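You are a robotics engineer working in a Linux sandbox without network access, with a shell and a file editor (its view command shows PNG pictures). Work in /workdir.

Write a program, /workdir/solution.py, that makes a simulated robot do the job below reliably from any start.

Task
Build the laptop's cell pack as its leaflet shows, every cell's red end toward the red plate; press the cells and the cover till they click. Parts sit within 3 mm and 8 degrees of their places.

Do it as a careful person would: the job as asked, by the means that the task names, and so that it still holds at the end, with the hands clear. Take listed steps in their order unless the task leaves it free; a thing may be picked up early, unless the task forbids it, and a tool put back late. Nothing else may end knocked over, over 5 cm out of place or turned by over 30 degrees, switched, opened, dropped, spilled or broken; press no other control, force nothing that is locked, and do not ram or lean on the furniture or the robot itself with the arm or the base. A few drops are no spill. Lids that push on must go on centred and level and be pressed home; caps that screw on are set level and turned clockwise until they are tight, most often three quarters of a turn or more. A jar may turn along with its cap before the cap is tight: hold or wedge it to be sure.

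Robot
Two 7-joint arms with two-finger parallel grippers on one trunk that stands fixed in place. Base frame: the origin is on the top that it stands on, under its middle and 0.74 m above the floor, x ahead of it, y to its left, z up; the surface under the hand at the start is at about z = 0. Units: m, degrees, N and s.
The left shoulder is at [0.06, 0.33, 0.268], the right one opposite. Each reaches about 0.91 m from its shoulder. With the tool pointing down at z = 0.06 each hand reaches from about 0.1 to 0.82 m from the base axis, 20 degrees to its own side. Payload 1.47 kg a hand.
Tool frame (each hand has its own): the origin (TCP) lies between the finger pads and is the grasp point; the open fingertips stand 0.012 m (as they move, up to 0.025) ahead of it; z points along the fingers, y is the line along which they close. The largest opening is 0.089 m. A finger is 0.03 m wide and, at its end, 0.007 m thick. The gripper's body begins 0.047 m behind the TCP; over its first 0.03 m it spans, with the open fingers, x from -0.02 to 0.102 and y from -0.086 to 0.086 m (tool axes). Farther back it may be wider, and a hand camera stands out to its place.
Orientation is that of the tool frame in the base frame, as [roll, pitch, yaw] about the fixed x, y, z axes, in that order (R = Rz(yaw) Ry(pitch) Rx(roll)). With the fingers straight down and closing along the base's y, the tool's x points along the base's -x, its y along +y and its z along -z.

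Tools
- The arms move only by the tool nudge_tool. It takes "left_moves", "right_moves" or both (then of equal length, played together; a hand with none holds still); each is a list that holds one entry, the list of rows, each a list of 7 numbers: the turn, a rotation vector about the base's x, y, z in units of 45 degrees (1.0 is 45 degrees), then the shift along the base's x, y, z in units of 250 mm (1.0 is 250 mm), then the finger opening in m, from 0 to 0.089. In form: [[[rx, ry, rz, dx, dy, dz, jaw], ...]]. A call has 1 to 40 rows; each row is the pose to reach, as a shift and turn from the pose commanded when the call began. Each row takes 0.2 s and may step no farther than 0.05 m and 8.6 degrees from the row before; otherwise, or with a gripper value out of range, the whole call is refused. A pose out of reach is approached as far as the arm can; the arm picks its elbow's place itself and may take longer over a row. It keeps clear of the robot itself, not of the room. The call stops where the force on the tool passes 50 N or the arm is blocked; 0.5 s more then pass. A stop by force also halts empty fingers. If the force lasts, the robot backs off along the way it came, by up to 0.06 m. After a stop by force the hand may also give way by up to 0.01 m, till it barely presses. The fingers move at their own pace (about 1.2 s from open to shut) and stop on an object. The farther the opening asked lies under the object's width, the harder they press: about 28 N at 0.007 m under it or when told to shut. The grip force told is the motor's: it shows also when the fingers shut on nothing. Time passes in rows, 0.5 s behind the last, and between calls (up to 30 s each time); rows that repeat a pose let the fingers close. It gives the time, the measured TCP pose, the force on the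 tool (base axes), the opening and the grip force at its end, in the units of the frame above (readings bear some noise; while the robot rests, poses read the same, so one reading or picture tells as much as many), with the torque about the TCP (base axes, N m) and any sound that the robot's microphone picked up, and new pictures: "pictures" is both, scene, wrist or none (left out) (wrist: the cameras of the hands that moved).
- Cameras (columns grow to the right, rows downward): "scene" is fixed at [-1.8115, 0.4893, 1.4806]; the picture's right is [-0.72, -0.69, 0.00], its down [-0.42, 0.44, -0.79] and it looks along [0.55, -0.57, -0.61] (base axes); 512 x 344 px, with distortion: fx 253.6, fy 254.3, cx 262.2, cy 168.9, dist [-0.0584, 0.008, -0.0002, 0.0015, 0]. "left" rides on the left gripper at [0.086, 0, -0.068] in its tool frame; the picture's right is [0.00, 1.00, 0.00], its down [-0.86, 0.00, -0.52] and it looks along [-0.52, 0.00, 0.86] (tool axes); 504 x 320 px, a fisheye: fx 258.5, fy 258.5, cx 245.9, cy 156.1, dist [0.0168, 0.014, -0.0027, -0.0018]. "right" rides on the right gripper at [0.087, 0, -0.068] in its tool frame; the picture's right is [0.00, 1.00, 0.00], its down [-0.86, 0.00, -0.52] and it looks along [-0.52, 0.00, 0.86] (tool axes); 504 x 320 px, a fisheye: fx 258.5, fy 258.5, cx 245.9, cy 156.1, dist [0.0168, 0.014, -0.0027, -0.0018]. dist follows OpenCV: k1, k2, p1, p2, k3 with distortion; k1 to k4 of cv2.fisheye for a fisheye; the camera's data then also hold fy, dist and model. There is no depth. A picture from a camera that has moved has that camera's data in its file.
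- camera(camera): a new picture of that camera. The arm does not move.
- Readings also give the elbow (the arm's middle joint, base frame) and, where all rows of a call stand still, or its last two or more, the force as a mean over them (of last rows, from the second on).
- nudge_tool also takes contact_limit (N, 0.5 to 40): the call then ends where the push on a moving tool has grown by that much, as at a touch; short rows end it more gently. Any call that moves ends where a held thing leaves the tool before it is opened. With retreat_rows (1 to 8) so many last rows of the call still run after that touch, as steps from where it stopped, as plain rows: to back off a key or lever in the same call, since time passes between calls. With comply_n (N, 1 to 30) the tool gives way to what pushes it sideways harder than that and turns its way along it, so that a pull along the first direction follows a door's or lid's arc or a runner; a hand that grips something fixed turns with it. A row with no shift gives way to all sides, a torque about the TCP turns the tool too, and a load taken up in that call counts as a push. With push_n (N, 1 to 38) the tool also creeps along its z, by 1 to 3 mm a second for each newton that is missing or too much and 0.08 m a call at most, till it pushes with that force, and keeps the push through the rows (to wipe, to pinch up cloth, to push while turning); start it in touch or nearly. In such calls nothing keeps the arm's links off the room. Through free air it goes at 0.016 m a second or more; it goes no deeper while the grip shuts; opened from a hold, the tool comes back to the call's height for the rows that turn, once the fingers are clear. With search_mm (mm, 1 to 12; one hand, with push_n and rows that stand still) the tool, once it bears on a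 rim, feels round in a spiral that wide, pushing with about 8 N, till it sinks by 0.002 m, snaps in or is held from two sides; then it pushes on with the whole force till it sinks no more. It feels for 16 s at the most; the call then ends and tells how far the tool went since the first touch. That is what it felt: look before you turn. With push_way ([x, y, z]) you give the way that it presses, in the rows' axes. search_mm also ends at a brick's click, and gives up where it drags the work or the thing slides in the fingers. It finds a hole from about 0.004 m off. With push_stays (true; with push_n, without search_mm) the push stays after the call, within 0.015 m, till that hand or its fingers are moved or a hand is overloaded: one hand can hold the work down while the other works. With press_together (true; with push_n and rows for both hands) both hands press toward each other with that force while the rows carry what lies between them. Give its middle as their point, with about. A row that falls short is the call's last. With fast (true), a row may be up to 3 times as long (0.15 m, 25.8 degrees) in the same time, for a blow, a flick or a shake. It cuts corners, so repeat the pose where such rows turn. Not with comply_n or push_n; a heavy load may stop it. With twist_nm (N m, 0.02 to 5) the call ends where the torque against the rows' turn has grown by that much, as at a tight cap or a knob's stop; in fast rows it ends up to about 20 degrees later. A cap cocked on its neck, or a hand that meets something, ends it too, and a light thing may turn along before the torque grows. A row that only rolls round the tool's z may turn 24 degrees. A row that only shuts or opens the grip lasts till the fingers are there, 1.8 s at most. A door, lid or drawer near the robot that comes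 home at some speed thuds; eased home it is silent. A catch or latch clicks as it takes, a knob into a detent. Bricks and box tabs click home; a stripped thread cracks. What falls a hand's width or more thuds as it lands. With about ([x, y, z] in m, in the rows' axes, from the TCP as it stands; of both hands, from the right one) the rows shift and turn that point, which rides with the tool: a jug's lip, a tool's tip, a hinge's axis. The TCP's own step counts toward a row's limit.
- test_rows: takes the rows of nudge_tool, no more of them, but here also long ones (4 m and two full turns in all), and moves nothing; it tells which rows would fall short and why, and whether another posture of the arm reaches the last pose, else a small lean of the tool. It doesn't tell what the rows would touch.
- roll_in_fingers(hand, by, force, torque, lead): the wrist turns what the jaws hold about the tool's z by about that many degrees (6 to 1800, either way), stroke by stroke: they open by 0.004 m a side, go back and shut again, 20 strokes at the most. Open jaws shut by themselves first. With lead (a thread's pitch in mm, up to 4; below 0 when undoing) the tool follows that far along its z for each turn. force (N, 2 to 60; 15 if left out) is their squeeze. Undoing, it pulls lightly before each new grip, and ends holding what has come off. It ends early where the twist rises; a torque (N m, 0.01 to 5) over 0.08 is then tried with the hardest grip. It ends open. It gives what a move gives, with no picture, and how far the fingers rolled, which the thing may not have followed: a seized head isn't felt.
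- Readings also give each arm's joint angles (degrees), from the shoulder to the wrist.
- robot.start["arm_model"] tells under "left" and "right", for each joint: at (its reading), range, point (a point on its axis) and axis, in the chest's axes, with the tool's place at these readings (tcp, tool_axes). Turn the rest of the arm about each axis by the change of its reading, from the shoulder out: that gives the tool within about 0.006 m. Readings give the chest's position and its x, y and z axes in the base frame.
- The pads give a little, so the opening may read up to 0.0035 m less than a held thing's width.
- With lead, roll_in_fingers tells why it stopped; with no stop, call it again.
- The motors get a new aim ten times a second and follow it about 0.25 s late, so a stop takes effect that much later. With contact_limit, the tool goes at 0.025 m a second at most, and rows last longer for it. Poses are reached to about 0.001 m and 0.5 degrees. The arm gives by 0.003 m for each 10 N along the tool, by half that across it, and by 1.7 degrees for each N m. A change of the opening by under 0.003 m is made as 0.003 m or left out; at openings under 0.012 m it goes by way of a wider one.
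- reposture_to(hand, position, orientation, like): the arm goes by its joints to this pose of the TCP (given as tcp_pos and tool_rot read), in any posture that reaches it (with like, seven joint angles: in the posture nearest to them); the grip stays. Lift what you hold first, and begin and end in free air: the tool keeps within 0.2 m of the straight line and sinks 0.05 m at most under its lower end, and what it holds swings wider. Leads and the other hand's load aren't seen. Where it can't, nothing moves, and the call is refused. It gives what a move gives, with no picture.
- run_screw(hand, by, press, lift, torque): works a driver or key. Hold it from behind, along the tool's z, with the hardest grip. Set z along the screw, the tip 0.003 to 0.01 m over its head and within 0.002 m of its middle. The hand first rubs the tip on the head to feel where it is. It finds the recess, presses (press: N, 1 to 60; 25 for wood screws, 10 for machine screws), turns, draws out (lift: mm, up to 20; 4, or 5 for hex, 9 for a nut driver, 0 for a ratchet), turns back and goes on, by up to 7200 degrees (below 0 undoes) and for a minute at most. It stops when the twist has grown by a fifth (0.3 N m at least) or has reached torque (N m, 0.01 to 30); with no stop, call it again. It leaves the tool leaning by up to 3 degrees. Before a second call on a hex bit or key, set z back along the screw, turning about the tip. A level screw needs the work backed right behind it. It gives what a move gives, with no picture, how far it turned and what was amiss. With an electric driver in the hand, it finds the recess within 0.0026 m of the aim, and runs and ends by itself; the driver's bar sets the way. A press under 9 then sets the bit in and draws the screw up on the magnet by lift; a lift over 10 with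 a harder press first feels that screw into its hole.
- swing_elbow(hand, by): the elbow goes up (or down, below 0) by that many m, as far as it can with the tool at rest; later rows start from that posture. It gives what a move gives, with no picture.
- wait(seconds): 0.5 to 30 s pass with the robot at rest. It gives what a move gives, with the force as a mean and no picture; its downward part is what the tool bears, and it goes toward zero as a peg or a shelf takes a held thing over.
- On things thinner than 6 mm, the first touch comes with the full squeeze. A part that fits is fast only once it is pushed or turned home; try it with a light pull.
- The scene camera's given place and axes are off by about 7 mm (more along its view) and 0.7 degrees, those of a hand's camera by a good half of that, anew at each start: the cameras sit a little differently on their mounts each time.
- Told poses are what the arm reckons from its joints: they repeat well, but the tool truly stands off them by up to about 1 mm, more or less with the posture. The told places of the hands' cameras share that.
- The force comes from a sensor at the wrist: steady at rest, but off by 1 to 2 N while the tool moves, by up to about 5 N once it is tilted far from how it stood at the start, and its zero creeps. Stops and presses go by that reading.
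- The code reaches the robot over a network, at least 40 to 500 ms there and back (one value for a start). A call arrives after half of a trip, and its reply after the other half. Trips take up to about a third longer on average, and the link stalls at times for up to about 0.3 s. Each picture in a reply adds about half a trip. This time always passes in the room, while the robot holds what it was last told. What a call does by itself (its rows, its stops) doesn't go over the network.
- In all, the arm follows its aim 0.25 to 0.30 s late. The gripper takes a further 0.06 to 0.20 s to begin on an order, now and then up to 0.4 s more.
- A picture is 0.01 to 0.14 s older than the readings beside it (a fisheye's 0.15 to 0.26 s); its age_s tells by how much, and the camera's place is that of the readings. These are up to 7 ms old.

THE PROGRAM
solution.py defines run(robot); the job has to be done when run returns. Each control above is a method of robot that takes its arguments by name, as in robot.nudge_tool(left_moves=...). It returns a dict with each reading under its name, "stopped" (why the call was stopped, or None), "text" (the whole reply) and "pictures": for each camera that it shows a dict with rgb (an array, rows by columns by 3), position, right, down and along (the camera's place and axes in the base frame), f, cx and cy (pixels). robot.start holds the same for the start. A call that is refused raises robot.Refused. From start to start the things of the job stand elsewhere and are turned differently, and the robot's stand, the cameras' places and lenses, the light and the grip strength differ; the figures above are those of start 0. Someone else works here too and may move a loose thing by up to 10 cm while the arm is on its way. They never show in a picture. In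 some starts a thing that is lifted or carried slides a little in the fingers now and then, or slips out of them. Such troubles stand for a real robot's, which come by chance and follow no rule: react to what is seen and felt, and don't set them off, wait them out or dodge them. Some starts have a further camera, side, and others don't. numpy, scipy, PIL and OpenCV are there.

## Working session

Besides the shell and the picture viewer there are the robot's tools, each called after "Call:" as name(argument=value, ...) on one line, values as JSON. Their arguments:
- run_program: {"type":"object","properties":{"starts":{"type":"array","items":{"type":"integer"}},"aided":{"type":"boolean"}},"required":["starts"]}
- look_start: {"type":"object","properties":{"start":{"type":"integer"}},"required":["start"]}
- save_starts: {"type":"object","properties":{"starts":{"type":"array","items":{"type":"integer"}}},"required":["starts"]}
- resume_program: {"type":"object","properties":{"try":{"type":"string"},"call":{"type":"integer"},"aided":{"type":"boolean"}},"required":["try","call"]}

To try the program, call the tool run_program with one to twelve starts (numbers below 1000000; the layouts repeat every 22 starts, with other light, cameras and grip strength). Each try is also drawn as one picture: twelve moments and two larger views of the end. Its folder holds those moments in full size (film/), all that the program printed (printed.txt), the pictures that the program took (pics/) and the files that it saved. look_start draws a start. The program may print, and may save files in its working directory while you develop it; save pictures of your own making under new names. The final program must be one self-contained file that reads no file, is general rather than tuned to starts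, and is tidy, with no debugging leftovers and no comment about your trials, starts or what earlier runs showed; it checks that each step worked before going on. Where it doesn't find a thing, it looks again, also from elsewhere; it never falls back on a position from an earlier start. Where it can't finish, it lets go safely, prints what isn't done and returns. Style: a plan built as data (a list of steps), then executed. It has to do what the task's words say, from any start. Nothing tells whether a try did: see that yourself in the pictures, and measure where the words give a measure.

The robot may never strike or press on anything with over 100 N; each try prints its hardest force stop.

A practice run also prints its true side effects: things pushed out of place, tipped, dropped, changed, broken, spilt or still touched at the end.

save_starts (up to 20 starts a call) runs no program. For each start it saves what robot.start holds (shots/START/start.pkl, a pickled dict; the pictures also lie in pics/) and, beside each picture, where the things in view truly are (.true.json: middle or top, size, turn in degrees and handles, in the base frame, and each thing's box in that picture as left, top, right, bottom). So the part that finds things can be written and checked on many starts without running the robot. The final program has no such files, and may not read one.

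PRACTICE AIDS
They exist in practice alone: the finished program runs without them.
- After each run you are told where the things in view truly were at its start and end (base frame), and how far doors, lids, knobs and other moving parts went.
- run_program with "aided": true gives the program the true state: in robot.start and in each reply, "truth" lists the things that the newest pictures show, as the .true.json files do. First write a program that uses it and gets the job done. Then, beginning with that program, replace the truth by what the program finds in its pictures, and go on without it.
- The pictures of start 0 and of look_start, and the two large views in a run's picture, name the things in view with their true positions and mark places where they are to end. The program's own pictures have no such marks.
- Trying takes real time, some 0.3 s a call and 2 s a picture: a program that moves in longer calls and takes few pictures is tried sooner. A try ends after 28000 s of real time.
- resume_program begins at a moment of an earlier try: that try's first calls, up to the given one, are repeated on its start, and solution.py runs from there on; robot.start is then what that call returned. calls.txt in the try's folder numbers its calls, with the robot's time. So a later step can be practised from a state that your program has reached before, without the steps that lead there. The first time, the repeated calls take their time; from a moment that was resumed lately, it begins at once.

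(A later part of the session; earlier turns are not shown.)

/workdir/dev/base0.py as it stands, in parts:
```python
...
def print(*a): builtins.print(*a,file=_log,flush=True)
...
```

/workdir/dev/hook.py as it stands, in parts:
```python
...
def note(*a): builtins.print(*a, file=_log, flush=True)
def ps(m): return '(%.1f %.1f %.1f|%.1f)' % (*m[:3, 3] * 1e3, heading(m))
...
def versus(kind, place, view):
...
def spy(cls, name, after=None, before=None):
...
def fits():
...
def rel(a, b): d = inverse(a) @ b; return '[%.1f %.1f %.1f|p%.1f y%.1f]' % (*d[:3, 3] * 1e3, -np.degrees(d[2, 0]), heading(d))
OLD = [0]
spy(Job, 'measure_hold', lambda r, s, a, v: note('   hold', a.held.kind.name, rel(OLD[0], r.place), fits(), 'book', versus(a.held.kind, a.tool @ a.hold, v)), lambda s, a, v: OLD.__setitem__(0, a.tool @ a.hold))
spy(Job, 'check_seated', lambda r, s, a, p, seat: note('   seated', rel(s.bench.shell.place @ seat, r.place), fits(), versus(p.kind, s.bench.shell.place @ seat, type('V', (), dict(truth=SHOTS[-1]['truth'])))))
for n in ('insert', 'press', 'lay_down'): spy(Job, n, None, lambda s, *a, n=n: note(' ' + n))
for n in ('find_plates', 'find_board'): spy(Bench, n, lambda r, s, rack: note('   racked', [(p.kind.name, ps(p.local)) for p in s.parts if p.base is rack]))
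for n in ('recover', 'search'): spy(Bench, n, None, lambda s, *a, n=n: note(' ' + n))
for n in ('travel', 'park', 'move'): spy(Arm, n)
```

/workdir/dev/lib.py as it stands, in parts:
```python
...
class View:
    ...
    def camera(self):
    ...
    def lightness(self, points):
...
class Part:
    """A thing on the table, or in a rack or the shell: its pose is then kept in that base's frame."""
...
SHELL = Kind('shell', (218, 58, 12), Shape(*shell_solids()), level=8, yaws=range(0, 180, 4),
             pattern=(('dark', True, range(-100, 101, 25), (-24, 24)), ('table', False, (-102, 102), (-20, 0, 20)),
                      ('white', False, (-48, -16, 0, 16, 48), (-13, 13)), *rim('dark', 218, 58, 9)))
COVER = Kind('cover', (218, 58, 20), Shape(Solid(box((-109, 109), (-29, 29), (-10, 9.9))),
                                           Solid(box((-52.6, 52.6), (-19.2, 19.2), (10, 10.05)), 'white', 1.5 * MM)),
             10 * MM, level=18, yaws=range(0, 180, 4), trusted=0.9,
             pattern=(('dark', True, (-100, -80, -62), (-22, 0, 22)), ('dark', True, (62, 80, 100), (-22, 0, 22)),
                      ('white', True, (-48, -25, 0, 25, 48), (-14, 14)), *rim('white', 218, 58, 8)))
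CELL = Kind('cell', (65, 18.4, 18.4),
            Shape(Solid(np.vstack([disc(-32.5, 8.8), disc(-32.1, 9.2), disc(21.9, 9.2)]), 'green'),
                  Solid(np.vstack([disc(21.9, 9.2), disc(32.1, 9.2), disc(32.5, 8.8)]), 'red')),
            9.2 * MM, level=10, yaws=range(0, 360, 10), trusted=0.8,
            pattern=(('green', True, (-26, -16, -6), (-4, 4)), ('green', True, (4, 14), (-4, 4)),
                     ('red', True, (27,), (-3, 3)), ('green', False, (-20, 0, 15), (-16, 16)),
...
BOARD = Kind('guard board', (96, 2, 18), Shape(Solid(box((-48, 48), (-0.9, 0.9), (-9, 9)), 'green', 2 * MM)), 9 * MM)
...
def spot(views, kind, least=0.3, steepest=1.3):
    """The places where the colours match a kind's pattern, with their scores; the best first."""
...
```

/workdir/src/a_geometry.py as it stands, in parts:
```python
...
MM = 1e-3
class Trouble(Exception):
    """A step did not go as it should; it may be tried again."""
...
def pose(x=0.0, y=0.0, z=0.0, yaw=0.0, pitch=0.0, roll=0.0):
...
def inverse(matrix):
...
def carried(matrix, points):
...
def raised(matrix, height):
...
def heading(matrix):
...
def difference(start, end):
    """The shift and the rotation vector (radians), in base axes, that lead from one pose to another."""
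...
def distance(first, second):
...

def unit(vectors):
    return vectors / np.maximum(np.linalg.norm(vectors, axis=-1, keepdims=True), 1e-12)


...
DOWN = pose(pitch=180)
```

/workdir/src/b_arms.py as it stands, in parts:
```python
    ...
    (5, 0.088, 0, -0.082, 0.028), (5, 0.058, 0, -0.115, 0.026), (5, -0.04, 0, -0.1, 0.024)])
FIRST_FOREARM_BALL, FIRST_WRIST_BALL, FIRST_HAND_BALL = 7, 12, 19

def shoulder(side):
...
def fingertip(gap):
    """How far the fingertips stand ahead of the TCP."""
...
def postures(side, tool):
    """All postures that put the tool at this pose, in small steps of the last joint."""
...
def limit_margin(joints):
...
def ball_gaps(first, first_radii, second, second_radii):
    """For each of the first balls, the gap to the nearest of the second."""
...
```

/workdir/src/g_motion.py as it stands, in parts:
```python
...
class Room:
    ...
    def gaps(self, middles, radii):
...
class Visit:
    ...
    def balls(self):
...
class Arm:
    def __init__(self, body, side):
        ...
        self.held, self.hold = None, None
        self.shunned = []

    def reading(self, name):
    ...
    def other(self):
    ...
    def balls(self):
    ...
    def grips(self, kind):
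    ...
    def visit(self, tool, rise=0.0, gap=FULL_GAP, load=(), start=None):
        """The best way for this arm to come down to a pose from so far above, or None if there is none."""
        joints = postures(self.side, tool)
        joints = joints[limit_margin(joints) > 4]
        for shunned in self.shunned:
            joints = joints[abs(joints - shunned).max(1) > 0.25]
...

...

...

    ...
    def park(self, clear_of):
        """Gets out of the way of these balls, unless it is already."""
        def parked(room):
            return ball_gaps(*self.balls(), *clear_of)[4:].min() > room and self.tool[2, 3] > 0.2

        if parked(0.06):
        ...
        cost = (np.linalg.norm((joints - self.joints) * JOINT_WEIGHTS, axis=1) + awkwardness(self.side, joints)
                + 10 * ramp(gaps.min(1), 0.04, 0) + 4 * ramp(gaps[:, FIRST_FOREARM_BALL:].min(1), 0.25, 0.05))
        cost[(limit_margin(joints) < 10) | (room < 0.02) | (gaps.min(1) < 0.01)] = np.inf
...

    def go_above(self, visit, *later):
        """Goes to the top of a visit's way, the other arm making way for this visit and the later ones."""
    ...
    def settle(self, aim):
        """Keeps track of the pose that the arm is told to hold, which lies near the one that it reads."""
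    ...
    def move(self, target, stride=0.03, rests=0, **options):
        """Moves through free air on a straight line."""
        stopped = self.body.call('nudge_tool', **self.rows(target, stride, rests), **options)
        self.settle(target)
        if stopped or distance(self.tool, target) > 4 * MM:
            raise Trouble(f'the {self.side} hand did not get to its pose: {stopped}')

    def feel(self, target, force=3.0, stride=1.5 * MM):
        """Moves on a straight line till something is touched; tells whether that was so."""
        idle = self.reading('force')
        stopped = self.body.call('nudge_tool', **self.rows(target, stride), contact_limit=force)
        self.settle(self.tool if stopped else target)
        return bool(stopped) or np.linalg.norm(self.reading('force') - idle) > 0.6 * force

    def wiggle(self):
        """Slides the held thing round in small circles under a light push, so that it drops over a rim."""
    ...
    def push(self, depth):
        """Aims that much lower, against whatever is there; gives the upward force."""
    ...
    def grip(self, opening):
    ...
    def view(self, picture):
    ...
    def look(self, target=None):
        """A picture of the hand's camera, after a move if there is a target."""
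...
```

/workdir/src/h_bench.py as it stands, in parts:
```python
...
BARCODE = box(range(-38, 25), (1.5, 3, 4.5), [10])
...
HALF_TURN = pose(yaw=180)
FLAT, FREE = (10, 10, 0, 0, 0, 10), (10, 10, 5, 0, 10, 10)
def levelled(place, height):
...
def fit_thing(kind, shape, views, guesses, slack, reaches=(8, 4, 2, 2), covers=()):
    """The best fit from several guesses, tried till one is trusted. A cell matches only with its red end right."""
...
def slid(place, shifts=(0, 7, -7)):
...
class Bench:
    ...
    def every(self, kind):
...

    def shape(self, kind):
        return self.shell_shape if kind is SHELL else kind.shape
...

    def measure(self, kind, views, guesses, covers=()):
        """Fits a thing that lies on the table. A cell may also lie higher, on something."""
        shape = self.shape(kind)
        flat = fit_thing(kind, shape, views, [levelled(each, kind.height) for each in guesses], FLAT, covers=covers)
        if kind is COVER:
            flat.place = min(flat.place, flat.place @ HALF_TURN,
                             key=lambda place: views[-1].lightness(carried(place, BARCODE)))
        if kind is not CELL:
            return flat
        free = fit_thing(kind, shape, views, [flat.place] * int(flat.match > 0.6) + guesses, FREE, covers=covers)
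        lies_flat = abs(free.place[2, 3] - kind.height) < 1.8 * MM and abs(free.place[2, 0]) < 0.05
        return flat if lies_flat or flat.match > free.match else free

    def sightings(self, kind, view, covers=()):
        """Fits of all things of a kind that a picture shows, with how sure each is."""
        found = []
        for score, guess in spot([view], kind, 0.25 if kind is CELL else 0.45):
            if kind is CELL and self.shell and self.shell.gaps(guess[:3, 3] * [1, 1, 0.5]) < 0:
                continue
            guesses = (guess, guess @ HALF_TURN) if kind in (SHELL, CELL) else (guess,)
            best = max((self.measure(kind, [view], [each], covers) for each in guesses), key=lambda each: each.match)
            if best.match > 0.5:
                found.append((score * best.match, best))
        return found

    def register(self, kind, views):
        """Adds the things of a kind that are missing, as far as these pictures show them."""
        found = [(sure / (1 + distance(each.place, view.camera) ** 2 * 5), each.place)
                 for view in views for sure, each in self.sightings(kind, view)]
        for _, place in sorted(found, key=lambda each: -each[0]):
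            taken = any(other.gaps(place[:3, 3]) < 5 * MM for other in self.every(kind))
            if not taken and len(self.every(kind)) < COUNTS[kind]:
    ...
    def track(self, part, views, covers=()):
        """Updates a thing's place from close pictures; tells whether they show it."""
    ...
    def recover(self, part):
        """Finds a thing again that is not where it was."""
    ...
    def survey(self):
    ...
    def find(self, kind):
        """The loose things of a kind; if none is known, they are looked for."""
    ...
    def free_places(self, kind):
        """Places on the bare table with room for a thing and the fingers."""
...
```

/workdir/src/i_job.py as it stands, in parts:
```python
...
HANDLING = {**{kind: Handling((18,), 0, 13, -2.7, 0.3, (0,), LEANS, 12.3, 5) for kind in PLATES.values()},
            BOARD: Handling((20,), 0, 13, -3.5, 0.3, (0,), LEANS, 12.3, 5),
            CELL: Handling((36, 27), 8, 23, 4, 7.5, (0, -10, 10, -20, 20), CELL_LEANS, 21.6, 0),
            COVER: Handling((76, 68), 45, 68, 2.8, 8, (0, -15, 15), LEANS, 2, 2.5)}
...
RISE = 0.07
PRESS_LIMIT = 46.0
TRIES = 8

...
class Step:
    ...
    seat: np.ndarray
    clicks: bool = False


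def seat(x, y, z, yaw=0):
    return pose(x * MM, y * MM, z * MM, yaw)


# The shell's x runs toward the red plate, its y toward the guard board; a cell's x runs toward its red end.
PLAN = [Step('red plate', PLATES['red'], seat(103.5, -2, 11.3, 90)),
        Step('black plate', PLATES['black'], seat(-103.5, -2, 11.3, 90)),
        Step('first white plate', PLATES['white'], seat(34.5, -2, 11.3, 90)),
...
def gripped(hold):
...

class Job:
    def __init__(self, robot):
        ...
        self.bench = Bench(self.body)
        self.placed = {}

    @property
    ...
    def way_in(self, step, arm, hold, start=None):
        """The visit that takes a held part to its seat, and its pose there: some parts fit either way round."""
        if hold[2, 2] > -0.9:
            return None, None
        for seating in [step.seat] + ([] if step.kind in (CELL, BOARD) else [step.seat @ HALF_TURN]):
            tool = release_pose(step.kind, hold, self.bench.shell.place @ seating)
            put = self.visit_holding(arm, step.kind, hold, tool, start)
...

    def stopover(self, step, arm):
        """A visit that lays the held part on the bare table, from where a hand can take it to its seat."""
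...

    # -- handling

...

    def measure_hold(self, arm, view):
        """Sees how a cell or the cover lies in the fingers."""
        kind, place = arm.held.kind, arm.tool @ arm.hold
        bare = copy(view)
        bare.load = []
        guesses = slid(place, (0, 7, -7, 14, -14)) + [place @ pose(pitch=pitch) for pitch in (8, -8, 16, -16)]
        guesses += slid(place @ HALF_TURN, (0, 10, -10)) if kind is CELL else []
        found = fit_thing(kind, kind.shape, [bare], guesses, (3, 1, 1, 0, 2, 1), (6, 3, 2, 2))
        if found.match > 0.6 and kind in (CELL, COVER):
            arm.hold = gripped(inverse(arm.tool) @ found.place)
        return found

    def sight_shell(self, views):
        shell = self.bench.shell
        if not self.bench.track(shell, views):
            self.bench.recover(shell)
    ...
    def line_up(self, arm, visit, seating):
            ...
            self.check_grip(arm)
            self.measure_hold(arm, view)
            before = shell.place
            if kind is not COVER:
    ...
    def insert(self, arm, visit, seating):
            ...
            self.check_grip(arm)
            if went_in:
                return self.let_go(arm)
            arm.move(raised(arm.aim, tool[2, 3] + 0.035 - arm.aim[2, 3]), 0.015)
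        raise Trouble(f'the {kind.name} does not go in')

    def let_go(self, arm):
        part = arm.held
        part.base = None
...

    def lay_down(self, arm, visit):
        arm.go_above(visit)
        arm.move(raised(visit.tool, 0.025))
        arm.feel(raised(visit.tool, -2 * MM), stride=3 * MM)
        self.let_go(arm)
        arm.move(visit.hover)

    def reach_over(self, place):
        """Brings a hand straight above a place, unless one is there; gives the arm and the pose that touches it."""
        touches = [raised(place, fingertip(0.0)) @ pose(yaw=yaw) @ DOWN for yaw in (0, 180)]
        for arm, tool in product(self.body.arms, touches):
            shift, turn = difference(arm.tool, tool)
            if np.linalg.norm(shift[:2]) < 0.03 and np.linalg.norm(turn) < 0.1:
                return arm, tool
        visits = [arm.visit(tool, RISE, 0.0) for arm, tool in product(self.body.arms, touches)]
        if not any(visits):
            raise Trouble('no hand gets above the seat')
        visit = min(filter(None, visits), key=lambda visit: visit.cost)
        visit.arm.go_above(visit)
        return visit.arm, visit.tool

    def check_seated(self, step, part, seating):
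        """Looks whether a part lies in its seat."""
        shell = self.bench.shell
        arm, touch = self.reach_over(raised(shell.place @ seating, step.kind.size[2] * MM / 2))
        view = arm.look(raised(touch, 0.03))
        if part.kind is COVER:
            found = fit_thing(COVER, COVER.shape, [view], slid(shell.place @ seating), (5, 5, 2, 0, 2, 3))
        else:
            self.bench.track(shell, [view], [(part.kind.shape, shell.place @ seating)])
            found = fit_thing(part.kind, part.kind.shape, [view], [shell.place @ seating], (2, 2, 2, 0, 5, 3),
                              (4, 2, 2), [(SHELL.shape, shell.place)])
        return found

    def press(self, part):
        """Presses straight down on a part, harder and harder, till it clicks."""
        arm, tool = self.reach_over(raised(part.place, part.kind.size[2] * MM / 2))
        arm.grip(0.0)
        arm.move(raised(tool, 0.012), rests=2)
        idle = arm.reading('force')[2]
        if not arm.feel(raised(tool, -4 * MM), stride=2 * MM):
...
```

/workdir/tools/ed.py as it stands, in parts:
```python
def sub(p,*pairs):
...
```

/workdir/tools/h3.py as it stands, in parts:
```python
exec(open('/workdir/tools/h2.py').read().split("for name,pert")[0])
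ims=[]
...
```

View /workdir/tmp/m.png

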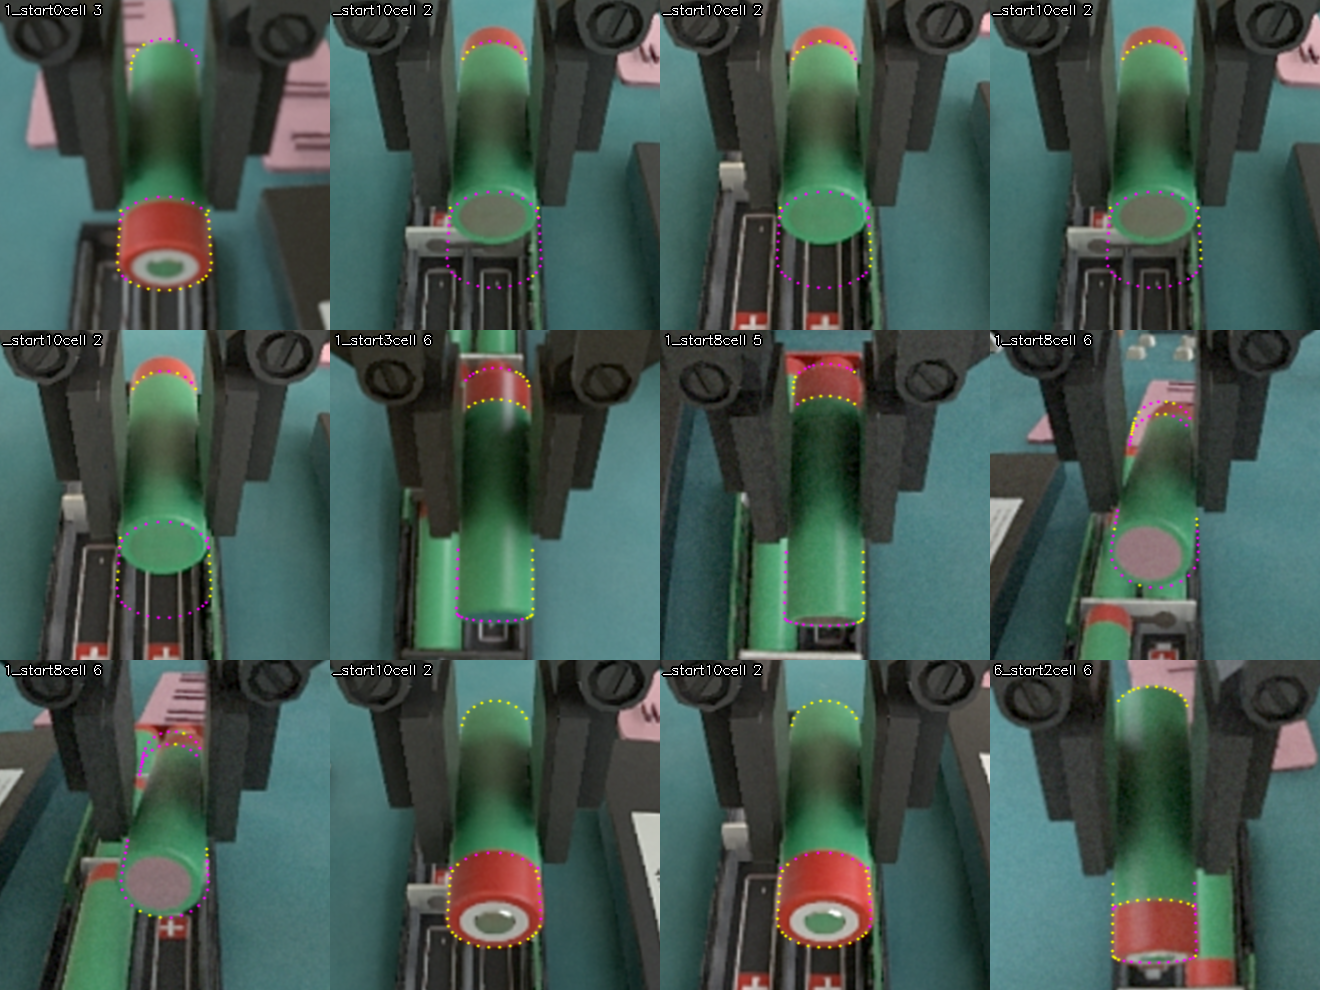

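```bash
cd /workdir && grep -h -B1 "d\[ 0.   0.  -1.8\]" runs/026_*/log.txt | grep "lim3" | sed 's/.*-> \[\([^]]*\)\].*/\1/' | awk '{print $3}' | sort -n | tr '\n' ' '
cat > tmp/e1.py <<'EOF'
import sys; sys.path.insert(0,'/workdir/tools')
from ed import *
p='/workdir/src/g_motion.py'
sub(p,
"""        self.shunned = []
""","""        self.shunned, self.barred = [], []   # postures and tool poses that have failed
""",
"""        joints = postures(self.side, tool)
        joints = joints[limit_margin(joints) > 4]
""","""        if any(in_line(tool, barred) and tool[2, 3] < barred[2, 3] + 0.01 for barred in self.barred):
            return None
        joints = postures(self.side, tool)
        joints = joints[limit_margin(joints) > 4]
""",
"""            return ball_gaps(*self.balls(), *clear_of)[4:].min() > room and self.tool[2, 3] > 0.2
""","""            gaps = ball_gaps(*self.balls(), *clear_of)
            return gaps.min() > 0.005 and gaps[SHOULDER_BALLS:].min() > room and self.tool[2, 3] > 0.2
""",
"""        self.settle(target)
        if stopped or distance(self.tool, target) > 4 * MM:
            raise Trouble(f'the {self.side} hand did not get to its pose: {stopped}')
""","""        self.settle(target)
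        if stopped:
            raise Trouble(f'the {self.side} hand was {stopped}')
        self.expect(target)

    def expect(self, target):
        if distance(self.tool, target) > 3.5 * MM:
            self.barred.append(target)
            raise Trouble(f'the {self.side} hand falls short')
""",
"""        return bool(stopped) or np.linalg.norm(self.reading('force') - idle) > 0.6 * force
""","""        touched = bool(stopped) or np.linalg.norm(self.reading('force') - idle) > 0.6 * force
        if not touched:
            self.expect(target)
        return touched
""")
p='/workdir/src/b_arms.py'
sub(p,"FIRST_FOREARM_BALL, FIRST_WRIST_BALL, FIRST_HAND_BALL = 7, 12, 19","SHOULDER_BALLS, FIRST_FOREARM_BALL, FIRST_WRIST_BALL = 4, 7, 12")
p='/workdir/src/a_geometry.py'
sub(p,"""def unit(vectors):""",'''def in_line(first, second, within=0.012):
    """Whether two poses are turned alike, and one is about above the other."""
    shift, turn = difference(first, second)
    return np.linalg.norm(shift[:2]) < within and np.linalg.norm(turn) < 0.15


def unit(vectors):''')
p='/workdir/src/i_job.py'
between(p,"    def stopover(self","    # -- handling",'''    def resting_places(self, arm):
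        """Where the held part may be laid down: where it came from and, unless that is a rack, on the bare table."""
        part, shell = arm.held, self.bench.shell.place
        if part.base or part.place[2, 3] < part.kind.height + 2 * MM:
            yield part.place
        if not part.base:
            points = self.bench.free_places(part.kind)
            handy = np.array([0.33, 0.5 * (shell[1, 3] + shoulder(arm.side)[1] / 3), 0])
            points = points[np.argsort(np.linalg.norm(points - handy, axis=1))][:90:3]
            for point, turn in product(points, (0, 180, 90, 270)):
                yield pose(*point[:2], part.kind.height, heading(shell) + turn)

    def stopover(self, arm, step=None):
        """A visit that lays the held part down; for a step, where a hand can take it straight to its seat."""
        kind, visits = arm.held.kind, []
        for place in self.resting_places(arm):
            put = self.visit_holding(arm, kind, arm.hold, place @ inverse(arm.hold))
            if put and put.cost < 5 and (not step or self.choose(step, [Part(kind, place)], True)[1] < 8):
                return put
            visits += filter(None, [put])
        if not visits:
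            raise Trouble(f'there is no place to put the {kind.name} down')
        return visits[0]

''')
between(p,"    def measure_hold(self","    def sight_shell(self",'''    def measure_hold(self, arm, view):
        """Sees whether the held part has slid in the fingers."""
        kind, place = arm.held.kind, arm.tool @ arm.hold
        bare = copy(view)
        bare.load = []
        guesses = slid(place, (0, 7, -7, 14, -14)) + [place @ pose(pitch=pitch) for pitch in (8, -8, 16, -16)]
        guesses += slid(place @ HALF_TURN, (0, 10, -10)) if kind is CELL else []
        unmoved = fit_thing(kind, kind.shape, [bare], [place], (0.25, 0.5, 0.25, 0, 0.25, 0.5), (2, 2))
        found = fit_thing(kind, kind.shape, [bare], guesses, (3, 1, 1, 0, 2, 1), (6, 3, 2, 2))
        if found.match > max(unmoved.match + 0.17, 0.6) or found.match > 0.95 and distance(found.place, place) > 2.5 * MM:
            arm.hold = gripped(inverse(arm.tool) @ found.place)

''')
sub(p,"""    def sight_shell(self, views):
        shell = self.bench.shell
        if not self.bench.track(shell, views):""","""    def sight_shell(self, views, covers=()):
        shell = self.bench.shell
        if not self.bench.track(shell, views, covers):""",
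"""            self.measure_hold(arm, view)
            before""","""            if kind in (CELL, COVER):
                self.measure_hold(arm, view)
            before""",
"""            if went_in:
                return self.let_go(arm)
            arm.move(raised(arm.aim, tool[2, 3] + 0.035 - arm.aim[2, 3]), 0.015)
        raise""","""            if went_in:
                self.offered = arm.held, seating
                self.let_go(arm)
                return arm.move(raised(arm.aim, 0.015), 5 * MM)
            arm.move(raised(arm.aim, tool[2, 3] + 0.035 - arm.aim[2, 3]), 0.015)
        arm.barred.append(visit.tool)
        raise""",
"""        self.placed = {}
""","""        self.offered = None   # the part that has been let go over its seat, and its pose in the shell's frame
""")
between(p,"    def lay_down(self",None,'''    def lay_down(self, arm, visit):
        part, rack = arm.held, arm.held.base
        arm.go_above(visit)
        arm.move(raised(visit.tool, 0.025))
        arm.feel(raised(visit.tool, -2 * MM), stride=3 * MM)
        self.let_go(arm)
        arm.move(visit.hover)
        if rack:
            self.bench.recover(part)

    def reach_over(self, kind, place):
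        """Brings a hand above a part, as upright as may be; gives the arm and the pose that touches the part."""
        ways = []
        for arm, yaw, lean in product(self.body.arms, (0, 180), HANDLING[kind].leans):
            tool = touch_pose(raised(place, kind.size[2] * MM / 2) @ pose(0, 0, 0, yaw, *lean))
            if not any(lean) and in_line(arm.tool, tool, 0.03) and arm.tool[2, 3] < 0.15:
                return arm, tool
            ways.append((np.abs(lean).sum() / 4, arm, tool))
        best, least = None, np.inf
        for cost, arm, tool in sorted(ways, key=lambda way: way[0]):
            visit = arm.visit(tool, RISE, 0.0) if cost < least else None
            if visit and cost + visit.cost < least:
                best, least = visit, cost + visit.cost
        if not best:
            raise Trouble('no hand gets above the seat')
        best.arm.go_above(best)
        return best.arm, best.tool

    def press_home(self, step, part, seating):
        """Feels that a part lies down in its seat, and presses it there if it is to click."""
        shell = self.bench.shell
        before = shell.place
        arm, tool = self.reach_over(part.kind, shell.place @ seating)
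        arm.jaw = 0.0 if arm.tool[2, 3] > tool[2, 3] + 0.03 else arm.jaw
        if part.kind is not COVER:
            self.sight_shell([arm.look(raised(tool, 0.03))], [(part.kind.shape, shell.place @ seating)])
        tool, planned = shell.place @ inverse(before) @ tool, tool
        if not in_line(tool, planned):
            raise Trouble('the shell has moved')
        arm.move(raised(tool, 0.025))
        arm.grip(0.0)
        idle = arm.reading('force')[2]
        touched = arm.feel(raised(tool, -4 * MM), stride=2 * MM)
        if touched and step.clicks and arm.tool[2, 3] > tool[2, 3] + SEAT_PLAY:
            arm.wiggle()
        seated = touched and abs(arm.tool[2, 3] - tool[2, 3]) < SEAT_PLAY
        for _ in range(16 * (seated and step.clicks)):
            if self.body.clicks or arm.push(1.8 * MM) - idle > PRESS_LIMIT:
                break
        arm.move(raised(arm.tool, 0.01), 5 * MM)
        arm.move(raised(tool, 0.06))
        if not seated:
            self.offered = None
            self.bench.recover(part)
            raise Trouble(f'the {part.kind.name} does not lie in its seat')
        if step.clicks and not self.body.clicks:
            raise Trouble('there was no click')

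    # -- the steps

    def fetch(self, step):
        """Takes a part for a step; one that has strayed onto the shell comes first."""
        parts = self.bench.find(step.kind)
        parts = [part for part in parts if self.bench.lies_on_shell(part.place)] or parts
        way = self.choose(step, parts, True)[0] or self.choose(step, parts, False)[0]
        if not way:
            raise Trouble(f'no hand reaches the {step.kind.name}')
        self.take(*way)

    def advance(self, step):
        """Takes a step further from where it stands; tells whether it is done."""
        if not self.offered:
            if not self.carrier:
                self.fetch(step)
            arm = self.carrier
            put, seating = self.way_in(step, arm, arm.hold)
            if not put:
                self.lay_down(arm, self.stopover(arm, step))
                return False
            self.insert(arm, put, seating)
        self.press_home(step, *self.offered)
        self.bench.seat(*self.offered)
        return True

    def back_off(self, step):
        """Gets the hands up after some trouble, and goes after what has slipped out of them."""
        for arm in self.body.arms:
            if arm.held:
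                arm.grip(arm.jaw)
            lost = arm.held if arm.held and not arm.grips(arm.held.kind) else None
            if lost:
                self.let_go(arm)
                self.offered = next(((lost, seating) for seating in step.seatings
                                     if in_line(lost.place, self.bench.shell.place @ seating)), None)
            if arm.tool[2, 3] < 0.09:
                arm.move(raised(arm.aim, 0.1 - arm.tool[2, 3]))
            if lost and not self.offered:
                self.bench.recover(lost)

    def carry_out(self, step):
        """Tries a step again and again; tells whether it is done."""
        troubled, self.offered, self.body.clicks = False, None, 0
        for arm in self.body.arms:
            arm.shunned, arm.barred = [], []
        for _ in range(TRIES):
            try:
                if troubled:
                    self.back_off(step)
                if self.advance(step):
                    return True
            except Trouble as trouble:
                print(f'{step.name}: {trouble}')
                troubled = True
        return False

    def withdraw(self):
        """Lays down what is still held, and takes the hands away from the pack."""
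        for arm in self.body.arms:
            arm.shunned, arm.barred = [], []
            with suppress(Trouble):
                if arm.tool[2, 3] < 0.07:
                    arm.move(raised(arm.aim, 0.05))
                if arm.held:
                    self.lay_down(arm, self.stopover(arm))
        for arm in self.body.arms if self.bench.shell else ():
            with suppress(Trouble):
                arm.park((self.bench.shell.place[None, :3, 3], np.array([0.12])))


def run(robot):
    job, steps = Job(robot), list(PLAN)
    try:
        job.bench.survey()
        while steps and job.carry_out(steps[0]):
            steps.pop(0)
    except Trouble as trouble:
        print(trouble)
    finally:
        job.withdraw()
        print('Not done: ' + ', '.join(step.name for step in steps) if steps else 'The pack is built.')
''')
sub(p,"""    clicks: bool = False

""","""    clicks: bool = False

    @property
    def seatings(self):
        \"\"\"Some parts fit either way round.\"\"\"
        return [self.seat] + ([] if self.kind in (CELL, BOARD) else [self.seat @ HALF_TURN])

""",
"""        for seating in [step.seat] + ([] if step.kind in (CELL, BOARD) else [step.seat @ HALF_TURN]):
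""","""        for seating in step.seatings:
""",
"""and its pose there: some parts fit either way round.""","""and its pose in the shell's frame.""",
"""PRESS_LIMIT = 46.0
TRIES = 8""","""SEAT_PLAY = 2.5 * MM
PRESS_LIMIT = 46.0
TRIES = 12""",
"""class Job:""",'''def touch_pose(place):
    """The pose at which the shut fingers, pointing down along this place's z, touch it with their lowest part."""
    tool = place @ DOWN
    points = carried(tool, finger_points(0, fingertip(0.0)))
    lowest = points[points[:, 2] < points[:, 2].min() + 0.5 * MM].mean(0)
    return pose(*(place[:3, 3] - lowest)) @ tool


class Job:''')
p='/workdir/src/h_bench.py'
sub(p,"""    def shape(self, kind):""","""    def lies_on_shell(self, place):
        return bool(self.shell) and self.shell.gaps(np.r_[place[:2, 3], 5 * MM]) < 0

    def shape(self, kind):""")
EOF
python3 tmp/e1.py
```

```text
44.3 44.5 44.6 44.6 44.7 44.7 44.7 44.8 44.9 44.9 44.9 44.9 45. 45. 45. 45. 45. 45. 45.1 45.1 45.1 45.1 45.1 45.1 45.2 45.2 45.2 45.2 45.2 45.2 45.3 45.3 45.3 45.4 45.4 45.5 45.5 49.6 49.8 50.2 50.2 50.5 50.6 58.2 
```

```bash
cd /workdir && cat > tmp/e2.py <<'EOF'
import sys; sys.path.insert(0,'/workdir/tools')
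from ed import *
p='/workdir/src/h_bench.py'
between(p,"    def measure(self","    def register(self",'''    def measure(self, kind, views, guesses, covers=()):
        """Fits a thing that lies on the table. A cell or the cover may also lie higher, on something."""
        shape = self.shape(kind)
        found = fit_thing(kind, shape, views, [levelled(each, kind.height) for each in guesses], FLAT, covers=covers)
        if kind is CELL or kind is COVER and found.match < kind.trusted:
            free = fit_thing(kind, shape, views, [found.place] * int(found.match > 0.6) + guesses, FREE, covers=covers)
            height, slope = free.place[2, 3] - kind.height, abs(free.place[2, 0])
            if free.match >= found.match and (height > 1.8 * MM or slope > 0.05 and height > 0):
                found = free
        if kind is COVER:
            found.place = min(found.place, found.place @ HALF_TURN,
                              key=lambda place: views[-1].lightness(carried(place, BARCODE)))
        return found

    def sightings(self, kind, view, covers=()):
        """Fits of all loose things of a kind that a picture shows, with how sure each is."""
        found, eye = [], view.camera[:3, 3]
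        for score, guess in spot([view], kind, 0.25 if kind is CELL else 0.45):
            if any(part.base and part.gaps(guess[:3, 3]) < -2 * MM for part in self.every(kind)):
                continue
            on_shell = kind in (CELL, COVER) and self.lies_on_shell(guess)
            toward_eye = (eye - guess[:3, 3]) / (eye[2] - guess[2, 3])
            guesses = [pose(*(lift * MM * toward_eye)) @ guess for lift in ((8, 16, 0) if on_shell else (0,))]
            best = max((self.measure(kind, [view], [each @ turn for each in guesses], covers)
                        for turn in ((pose(), HALF_TURN) if kind in (SHELL, CELL) else (pose(),))),
                       key=lambda each: each.match)
            if best.match > (0.6 if on_shell else 0.5):
                found.append((score * best.match, best))
        return found

''')
p='/workdir/src/g_motion.py'
sub(p,"gaps[:, FIRST_FOREARM_BALL:]","gaps[:, FIRST_FOREARM_BALL:]")
p='/workdir/src/i_job.py'
sub(p,"""        arm.jaw = 0.0 if arm.tool[2, 3] > tool[2, 3] + 0.03 else arm.jaw
""","")
p='/workdir/dev/hook.py'
between(p,"OLD = [0]","for n in ('find_plates'",'''OLD = [0]
spy(Job, 'measure_hold', lambda r, s, a, v: note('   hold', a.held.kind.name, 'CHANGED' * (not np.allclose(OLD[0], a.tool @ a.hold)), rel(OLD[0], a.tool @ a.hold), fits()), lambda s, a, v: OLD.__setitem__(0, a.tool @ a.hold))
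LASTV = lambda: type('V', (), dict(truth=SHOTS[-1]['truth']))
spy(Job, 'line_up', lambda r, s, a, *_: note('   book', a.held.kind.name, versus(a.held.kind, a.tool @ a.hold, LASTV())))
spy(Job, 'reach_over', lambda r, s, k, p: note('   over', r[0].side, ps(r[1]), 'lean %.0f' % np.degrees(np.arccos(min(1, -r[1][2, 2])))))
spy(Arm, 'wiggle', lambda r, s: note('   wiggled', ps(s.tool)))
for n in ('insert', 'press_home', 'lay_down', 'withdraw'): spy(Job, n, None, lambda s, *a, n=n: note(' ' + n))
''')
sub(p,"for n in ('travel', 'park', 'move'): spy(Arm, n)","for n in ('travel', 'park', 'move', 'feel'): spy(Arm, n)\nspy(Job, 'fetch')")
EOF
python3 tmp/e2.py; cat > tools/rep.sh <<'EOF'
#!/bin/bash
# rep.sh batch: troubles and doubtful checks of each run
for d in $(ls -d /workdir/runs/${1}_*); do
  echo "$(basename $d): $(tail -1 $d/printed.txt | cut -c1-80) | $(grep -o '#[0-9]* t[0-9]*' $d/log.txt | tail -1) $(tail -1 $d/log.txt | cut -c1-40) refused $(grep -c REFUSED $d/log.txt) offers $(grep -c '   book' $d/log.txt)"
  awk '/== STEP/{s=$3" "$4} /!! |CHANGED|wiggled| lay_down/{print "    " NR, s, substr($0,2,130)} /   book.*ERR/{ t=$0; sub(/.*ERR\[/,"",t); split(t,e,/[ |]/); if (e[1]^2>6.25 || e[3]^2>9) print "    " NR, s, substr($0,3,100)} /calibrated.*False/{print "    " NR, substr($0,3,50)}' $d/log.txt | sed 's/TROUBLE in //' | head -${2:-12}
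done
EOF
tools/build.sh dev dev/main.py; python3 -c "import solution" && rm -f log.txt; cat dev/main.py
```

```text
run = guarded(run)
```

Call:
run_program(starts=[2,6,1,9,11,12], aided=true)

```text
start 2: the program ran to its end; ended at 772 s after 455 calls; force stops 1, the hardest at 50 N; side effects: none; picture: runs/030_start2/film.png
truly, at the start (base frame, m): lower battery shell middle [0.213, 0.35, 0.006], turned -98.0 degrees; black contact plate middle [0.358, 0.498, 0.014], turned -87.0 degrees; white contact plate middle [0.354, 0.578, 0.014], turned -87.0 degrees; white contact plate middle [0.36, 0.458, 0.014], turned -87.0 degrees; red contact plate middle [0.356, 0.538, 0.014], turned -87.0 degrees; green guard board middle [0.354, 0.102, 0.014], turned -98.0 degrees; green lithium cell middle [0.17, 0.54, 0.009], turned -18.0 degrees; green lithium cell middle [0.457, 0.525, 0.009], turned -18.0 degrees; green lithium cell middle [0.481, 0.331, 0.009], turned -65.0 degrees; green lithium cell middle [0.337, 0.224, 0.009], turned 17.0 degrees; green lithium cell middle [0.143, 0.151, 0.009], turned -124.0 degrees; green lithium cell middle [0.226, 0.229, 0.009], turned -5.0 degrees; battery cover middle [0.466, 0.07, 0.01], turned -94.0 degrees; pink plate rack middle [0.357, 0.518, 0.006], turned -87.0 degrees; pink cell rest middle [0.258, 0.55, 0.004], turned -90.0 degrees; pink board rack middle [0.354, 0.102, 0.006], turned -98.0 degrees
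truly, at the end (base frame, m): lower battery shell middle [0.24, 0.354, 0.006], turned -110.0 degrees; green guard board middle [0.263, 0.345, 0.012], turned -110.0 degrees; green lithium cell middle [0.228, 0.358, 0.012], turned -110.0 degrees; green lithium cell middle [0.273, 0.415, 0.012], turned -110.0 degrees; green lithium cell middle [0.249, 0.351, 0.012], turned -110.0 degrees; green lithium cell middle [0.225, 0.286, 0.012], turned -110.0 degrees; green lithium cell middle [0.205, 0.293, 0.012], turned -110.0 degrees; battery cover middle [0.24, 0.354, 0.015], turned -110.0 degrees
cell 4: the cell does not lie in its seat
The pack is built.

start 6: the program ran to its end; ended at 1194 s after 462 calls; force stops 0; side effects: none; picture: runs/030_start6/film.png
truly, at the start (base frame, m): lower battery shell middle [0.197, 0.356, 0.006], turned -100.0 degrees; black contact plate middle [0.367, 0.559, 0.014], turned -112.0 degrees; white contact plate middle [0.397, 0.633, 0.014], turned -112.0 degrees; red contact plate middle [0.382, 0.596, 0.014], turned -112.0 degrees; green guard board middle [0.38, 0.072, 0.014], turned -89.0 degrees; green lithium cell middle [0.219, 0.705, 0.009], turned -104.0 degrees; green lithium cell middle [0.446, 0.415, 0.009], turned -168.0 degrees; green lithium cell middle [0.139, 0.526, 0.014], turned -26.0 degrees; green lithium cell middle [0.41, 0.172, 0.009], turned -11.0 degrees; green lithium cell middle [0.169, 0.158, 0.009], turned -116.0 degrees; green lithium cell middle [0.162, 0.003, 0.009], turned -56.0 degrees; battery cover middle [0.331, 0.33, 0.01], turned -74.0 degrees; pink cell rest middle [0.161, 0.571, 0.004], turned -116.0 degrees; pink board rack middle [0.38, 0.072, 0.006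], turned -89.0 degrees; letter y keycap middle [0.326, -0.052, 0.006], turned 80.0 degrees; enter keycap middle [0.369, -0.163, 0.006], turned -84.0 degrees
truly, at the end (base frame, m): lower battery shell middle [0.196, 0.359, 0.006], turned -100.0 degrees; black contact plate middle [0.213, 0.461, 0.011], turned -99.0 degrees; white contact plate middle [0.2, 0.393, 0.011], turned -100.0 degrees; white contact plate middle [0.188, 0.326, 0.011], turned -100.0 degrees; red contact plate middle [0.177, 0.258, 0.011], turned -100.0 degrees; green guard board middle [0.22, 0.355, 0.012], turned -100.0 degrees; green lithium cell middle [0.217, 0.425, 0.012], turned -100.0 degrees; green lithium cell middle [0.446, 0.415, 0.009], turned -168.0 degrees; green lithium cell middle [0.139, 0.526, 0.014], turned -26.0 degrees; green lithium cell middle [0.206, 0.357, 0.012], turned -100.0 degrees; green lithium cell middle [0.194, 0.289, 0.012], turned -100.0 degrees; green lithium cell middle [0.159, 0.004, 0.009], turned -51.0 degrees; battery cover middle [0.331, 0.33, 0.01], turned -74.0 degrees; letter d keycap middle [0.271, -0.106, 0.006], turned -70.0 degrees; letter c keycap middle [0.322, -0.106, 0.006], turned -96.0 degrees; letter m keycap middle [0.274, -0.052, 0.006], turned -105.0 degrees
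Not done: cell 4, cell 5, cell 6, cover

start 1: the program ran to its end; ended at 677 s after 398 calls; force stops 0; side effects: none; picture: runs/030_start1/film.png
truly, at the start (base frame, m): lower battery shell middle [0.275, -0.031, 0.006], turned -97.0 degrees; black contact plate middle [0.36, 0.18, 0.014], turned -97.0 degrees; white contact plate middle [0.37, 0.259, 0.014], turned -97.0 degrees; white contact plate middle [0.355, 0.14, 0.014], turned -97.0 degrees; red contact plate middle [0.365, 0.22, 0.014], turned -97.0 degrees; green guard board middle [0.349, -0.245, 0.014], turned -78.0 degrees; green lithium cell middle [0.515, 0.198, 0.009], turned 109.0 degrees; green lithium cell middle [0.227, 0.359, 0.009], turned 107.0 degrees; green lithium cell middle [0.157, -0.013, 0.009], turned -117.0 degrees; green lithium cell middle [0.437, -0.231, 0.009], turned 29.0 degrees; green lithium cell middle [0.435, -0.134, 0.009], turned -164.0 degrees; green lithium cell middle [0.191, -0.291, 0.012], turned -49.0 degrees; battery cover middle [0.449, 0.079, 0.01], turned -90.0 degrees; pink plate rack middle [0.363, 0.2, 0.006], turned -97.0 degrees; pink cell rest middle [0.258, 0.2, 0.004], turned -90.0 degrees; pink board rack middle [0.349, -0.245, 0.006], turned -78.0 degrees
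truly, at the end (base frame, m): lower battery shell middle [0.276, -0.03, 0.006], turned -97.0 degrees; green guard board middle [0.299, -0.033, 0.012], turned -97.0 degrees; green lithium cell middle [0.255, -0.097, 0.012], turned -97.0 degrees; green lithium cell middle [0.277, -0.1, 0.012], turned -97.0 degrees; green lithium cell middle [0.285, -0.031, 0.012], turned -97.0 degrees; green lithium cell middle [0.272, 0.04, 0.012], turned -97.0 degrees; battery cover middle [0.276, -0.03, 0.015], turned -97.0 degrees; pink plate rack middle [0.363, 0.2, 0.006], turned -97.0 degrees; pink cell rest middle [0.258, 0.2, 0.004], turned -90.0 degrees
cell 2: the right arm was stopped on its way: stopped (right hand): the held thing left the tool; the commanded pose is now the measured one
cell 6: the left hand was stopped in row 2 (left hand): the held thing left the tool; the commanded pose is now the measured one
cover: the left arm does not get to its posture
The pack is built.

start 9: the program ran to its end; ended at 702 s after 427 calls; force stops 0; side effects: none; picture: runs/030_start9/film.png
truly, at the start (base frame, m): lower battery shell middle [0.254, -0.062, 0.006], turned -93.0 degrees; black contact plate middle [0.38, 0.133, 0.014], turned -91.0 degrees; white contact plate middle [0.381, 0.213, 0.014], turned -91.0 degrees; white contact plate middle [0.379, 0.093, 0.014], turned -91.0 degrees; red contact plate middle [0.38, 0.173, 0.014], turned -91.0 degrees; green guard board middle [0.352, -0.307, 0.014], turned -92.0 degrees; green lithium cell middle [0.306, 0.298, 0.009], turned -33.0 degrees; green lithium cell middle [0.468, 0.298, 0.009], turned -52.0 degrees; green lithium cell middle [0.153, 0.108, 0.009], turned -59.0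 degrees; green lithium cell middle [0.109, -0.191, 0.009], turned -115.0 degrees; green lithium cell middle [0.174, -0.209, 0.009], turned -56.0 degrees; green lithium cell middle [0.226, -0.36, 0.014], turned -84.0 degrees; battery cover middle [0.361, -0.071, 0.01], turned -91.0 degrees; pink plate rack middle [0.38, 0.153, 0.006], turned -91.0 degrees; battery leaflet middle [0.61, -0.02, 0.133], turned -71.0 degrees; pink board rack middle [0.352, -0.307, 0.006], turned -92.0 degrees
truly, at the end (base frame, m): lower battery shell middle [0.254, -0.062, 0.006], turned -93.0 degrees; green guard board middle [0.278, -0.063, 0.012], turned -93.0 degrees; green lithium cell middle [0.26, -0.131, 0.012], turned -93.0 degrees; green lithium cell middle [0.267, 0.007, 0.012], turned -93.0 degrees; green lithium cell middle [0.238, -0.13, 0.012], turned -93.0 degrees; battery cover middle [0.254, -0.062, 0.015], turned -93.0 degrees; pink plate rack middle [0.38, 0.153, 0.006], turned -91.0 degrees; pink cell rest middle [0.263, 0.162, 0.004], turned -90.0 degrees
cell 4: the left hand was stopped in row 2 (left hand): the held thing left the tool; the commanded pose is now the measured one
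cell 5: the right hand was stopped in row 4 (right hand): the held thing left the tool; the commanded pose is now the measured one
cell 6: the left hand falls short
cell 6: the cell has moved
The pack is built.

start 11: the program ran to its end; ended at 653 s after 372 calls; force stops 0; side effects: none; picture: runs/030_start11/film.png
truly, at the start (base frame, m): lower battery shell middle [0.267, -0.054, 0.006], turned -92.0 degrees; black contact plate middle [0.372, 0.166, 0.014], turned -92.0 degrees; white contact plate middle [0.374, 0.246, 0.014], turned -92.0 degrees; white contact plate middle [0.371, 0.126, 0.014], turned -92.0 degrees; red contact plate middle [0.373, 0.206, 0.014], turned -92.0 degrees; green guard board middle [0.417, -0.297, 0.014], turned -101.0 degrees; green lithium cell middle [0.144, 0.247, 0.009], turned 19.0 degrees; green lithium cell middle [0.466, 0.079, 0.009], turned 80.0 degrees; green lithium cell middle [0.147, -0.001, 0.009], turned -73.0 degrees; green lithium cell middle [0.421, 0.056, 0.009], turned 85.0 degrees; green lithium cell middle [0.436, -0.089, 0.009], turned 158.0 degrees; green lithium cell middle [0.161, -0.131, 0.009], turned 138.0 degrees; battery cover middle [0.355, -0.07, 0.01], turned -88.0 degrees; pink plate rack middle [0.373, 0.186, 0.006], turned -92.0 degrees; pink cell rest middle [0.258, 0.15, 0.004], turned -90.0 degrees; battery leaflet middle [0.635, -0.17, 0.133], turned -79.0 degrees
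truly, at the end (base frame, m): lower battery shell middle [0.266, -0.05, 0.006], turned -92.0 degrees; black contact plate middle [0.268, 0.054, 0.011], turned -91.0 degrees; white contact plate middle [0.265, -0.016, 0.011], turned -92.0 degrees; white contact plate middle [0.263, -0.085, 0.011], turned -92.0 degrees; red contact plate middle [0.261, -0.153, 0.011], turned -92.0 degrees; green guard board middle [0.29, -0.05, 0.012], turned -92.0 degrees; green lithium cell middle [0.255, 0.019, 0.012], turned -92.0 degrees; green lithium cell middle [0.251, -0.119, 0.012], turned -92.0 degrees; green lithium cell middle [0.253, -0.05, 0.012], turned -92.0 degrees; green lithium cell middle [0.277, 0.019, 0.012], turned -92.0 degrees; green lithium cell middle [0.275, -0.05, 0.012], turned -92.0 degrees; green lithium cell middle [0.274, -0.119, 0.012], turned -92.0 degrees; battery cover middle [0.266, -0.05, 0.015], turned -92.0 degrees; letter y keycap middle [0.326, -0.452, 0.006], turned 80.0 degrees; letter m keycap middle [0.274, -0.452, 0.006], turned -105.0 degrees; letter c keycap middle [0.322, -0.506, 0.006], turned -96.0 degrees
The pack is built.

start 12: the program ran to its end; ended at 606 s after 360 calls; force stops 0; side effects: none; picture: runs/030_start12/film.png
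truly, at the start (base frame, m): lower battery shell middle [0.267, -0.083, 0.006], turned -89.0 degrees; black contact plate middle [0.352, 0.167, 0.014], turned -88.0 degrees; white contact plate middle [0.35, 0.247, 0.014], turned -88.0 degrees; white contact plate middle [0.354, 0.127, 0.014], turned -88.0 degrees; red contact plate middle [0.351, 0.207, 0.014], turned -88.0 degrees; green guard board middle [0.347, -0.296, 0.014], turned -72.0 degrees; green lithium cell middle [0.096, 0.19, 0.009], turned 86.0 degrees; green lithium cell middle [0.186, -0.022, 0.009], turned 96.0 degrees; green lithium cell middle [0.135, -0.14, 0.009], turned 17.0 degrees; green lithium cell middle [0.451, -0.256, 0.009], turned 83.0 degrees; green lithium cell middle [0.349, -0.399, 0.009], turned 15.0 degrees; green lithium cell middle [0.192, -0.27, 0.013], turned 172.0 degrees; battery cover middle [0.352, -0.065, 0.01], turned -88.0 degrees; battery leaflet middle [0.508, 0.041, 0.133], turned -89.0 degrees; pink plate rack middle [0.352, 0.187, 0.006], turned -88.0 degrees; pink board rack middle [0.347, -0.296, 0.006], turned -72.0 degrees
truly, at the end (base frame, m): lower battery shell middle [0.266, -0.082, 0.006], turned -89.0 degrees; black contact plate middle [0.263, 0.022, 0.011], turned -89.0 degrees; white contact plate middle [0.265, -0.048, 0.011], turned -89.0 degrees; white contact plate middle [0.266, -0.117, 0.011], turned -89.0 degrees; red contact plate middle [0.266, -0.186, 0.011], turned -89.0 degrees; green guard board middle [0.29, -0.082, 0.012], turned -89.0 degrees; green lithium cell middle [0.253, -0.013, 0.012], turned -89.0 degrees; green lithium cell middle [0.276, -0.082, 0.012], turned -89.0 degrees; green lithium cell middle [0.277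, -0.151, 0.012], turned -89.0 degrees; green lithium cell middle [0.254, -0.082, 0.012], turned -89.0 degrees; green lithium cell middle [0.275, -0.013, 0.012], turned -89.0 degrees; green lithium cell middle [0.254, -0.151, 0.012], turned -89.0 degrees; battery cover middle [0.352, -0.065, 0.01], turned -88.0 degrees; pink board rack middle [0.347, -0.296, 0.006], turned -72.0 degrees; pink cell rest middle [0.247, -0.292, 0.004], turned -87.0 degrees; letter y keycap middle [0.326, -0.452, 0.006], turned 80.0 degrees
cell 2: the left hand was stopped in row 2 (left hand): the held thing left the tool; the commanded pose is now the measured one
cover: no hand reaches the cover
cover: no hand reaches the cover
cover: no hand reaches the cover
cover: no hand reaches the cover
cover: no hand reaches the cover
cover: no hand reaches the cover
cover: no hand reaches the cover
cover: no hand reaches the cover
cover: no hand reaches the cover
cover: no hand reaches the cover
cover: no hand reaches the cover
cover: no hand reaches the cover
Not done: cover
```

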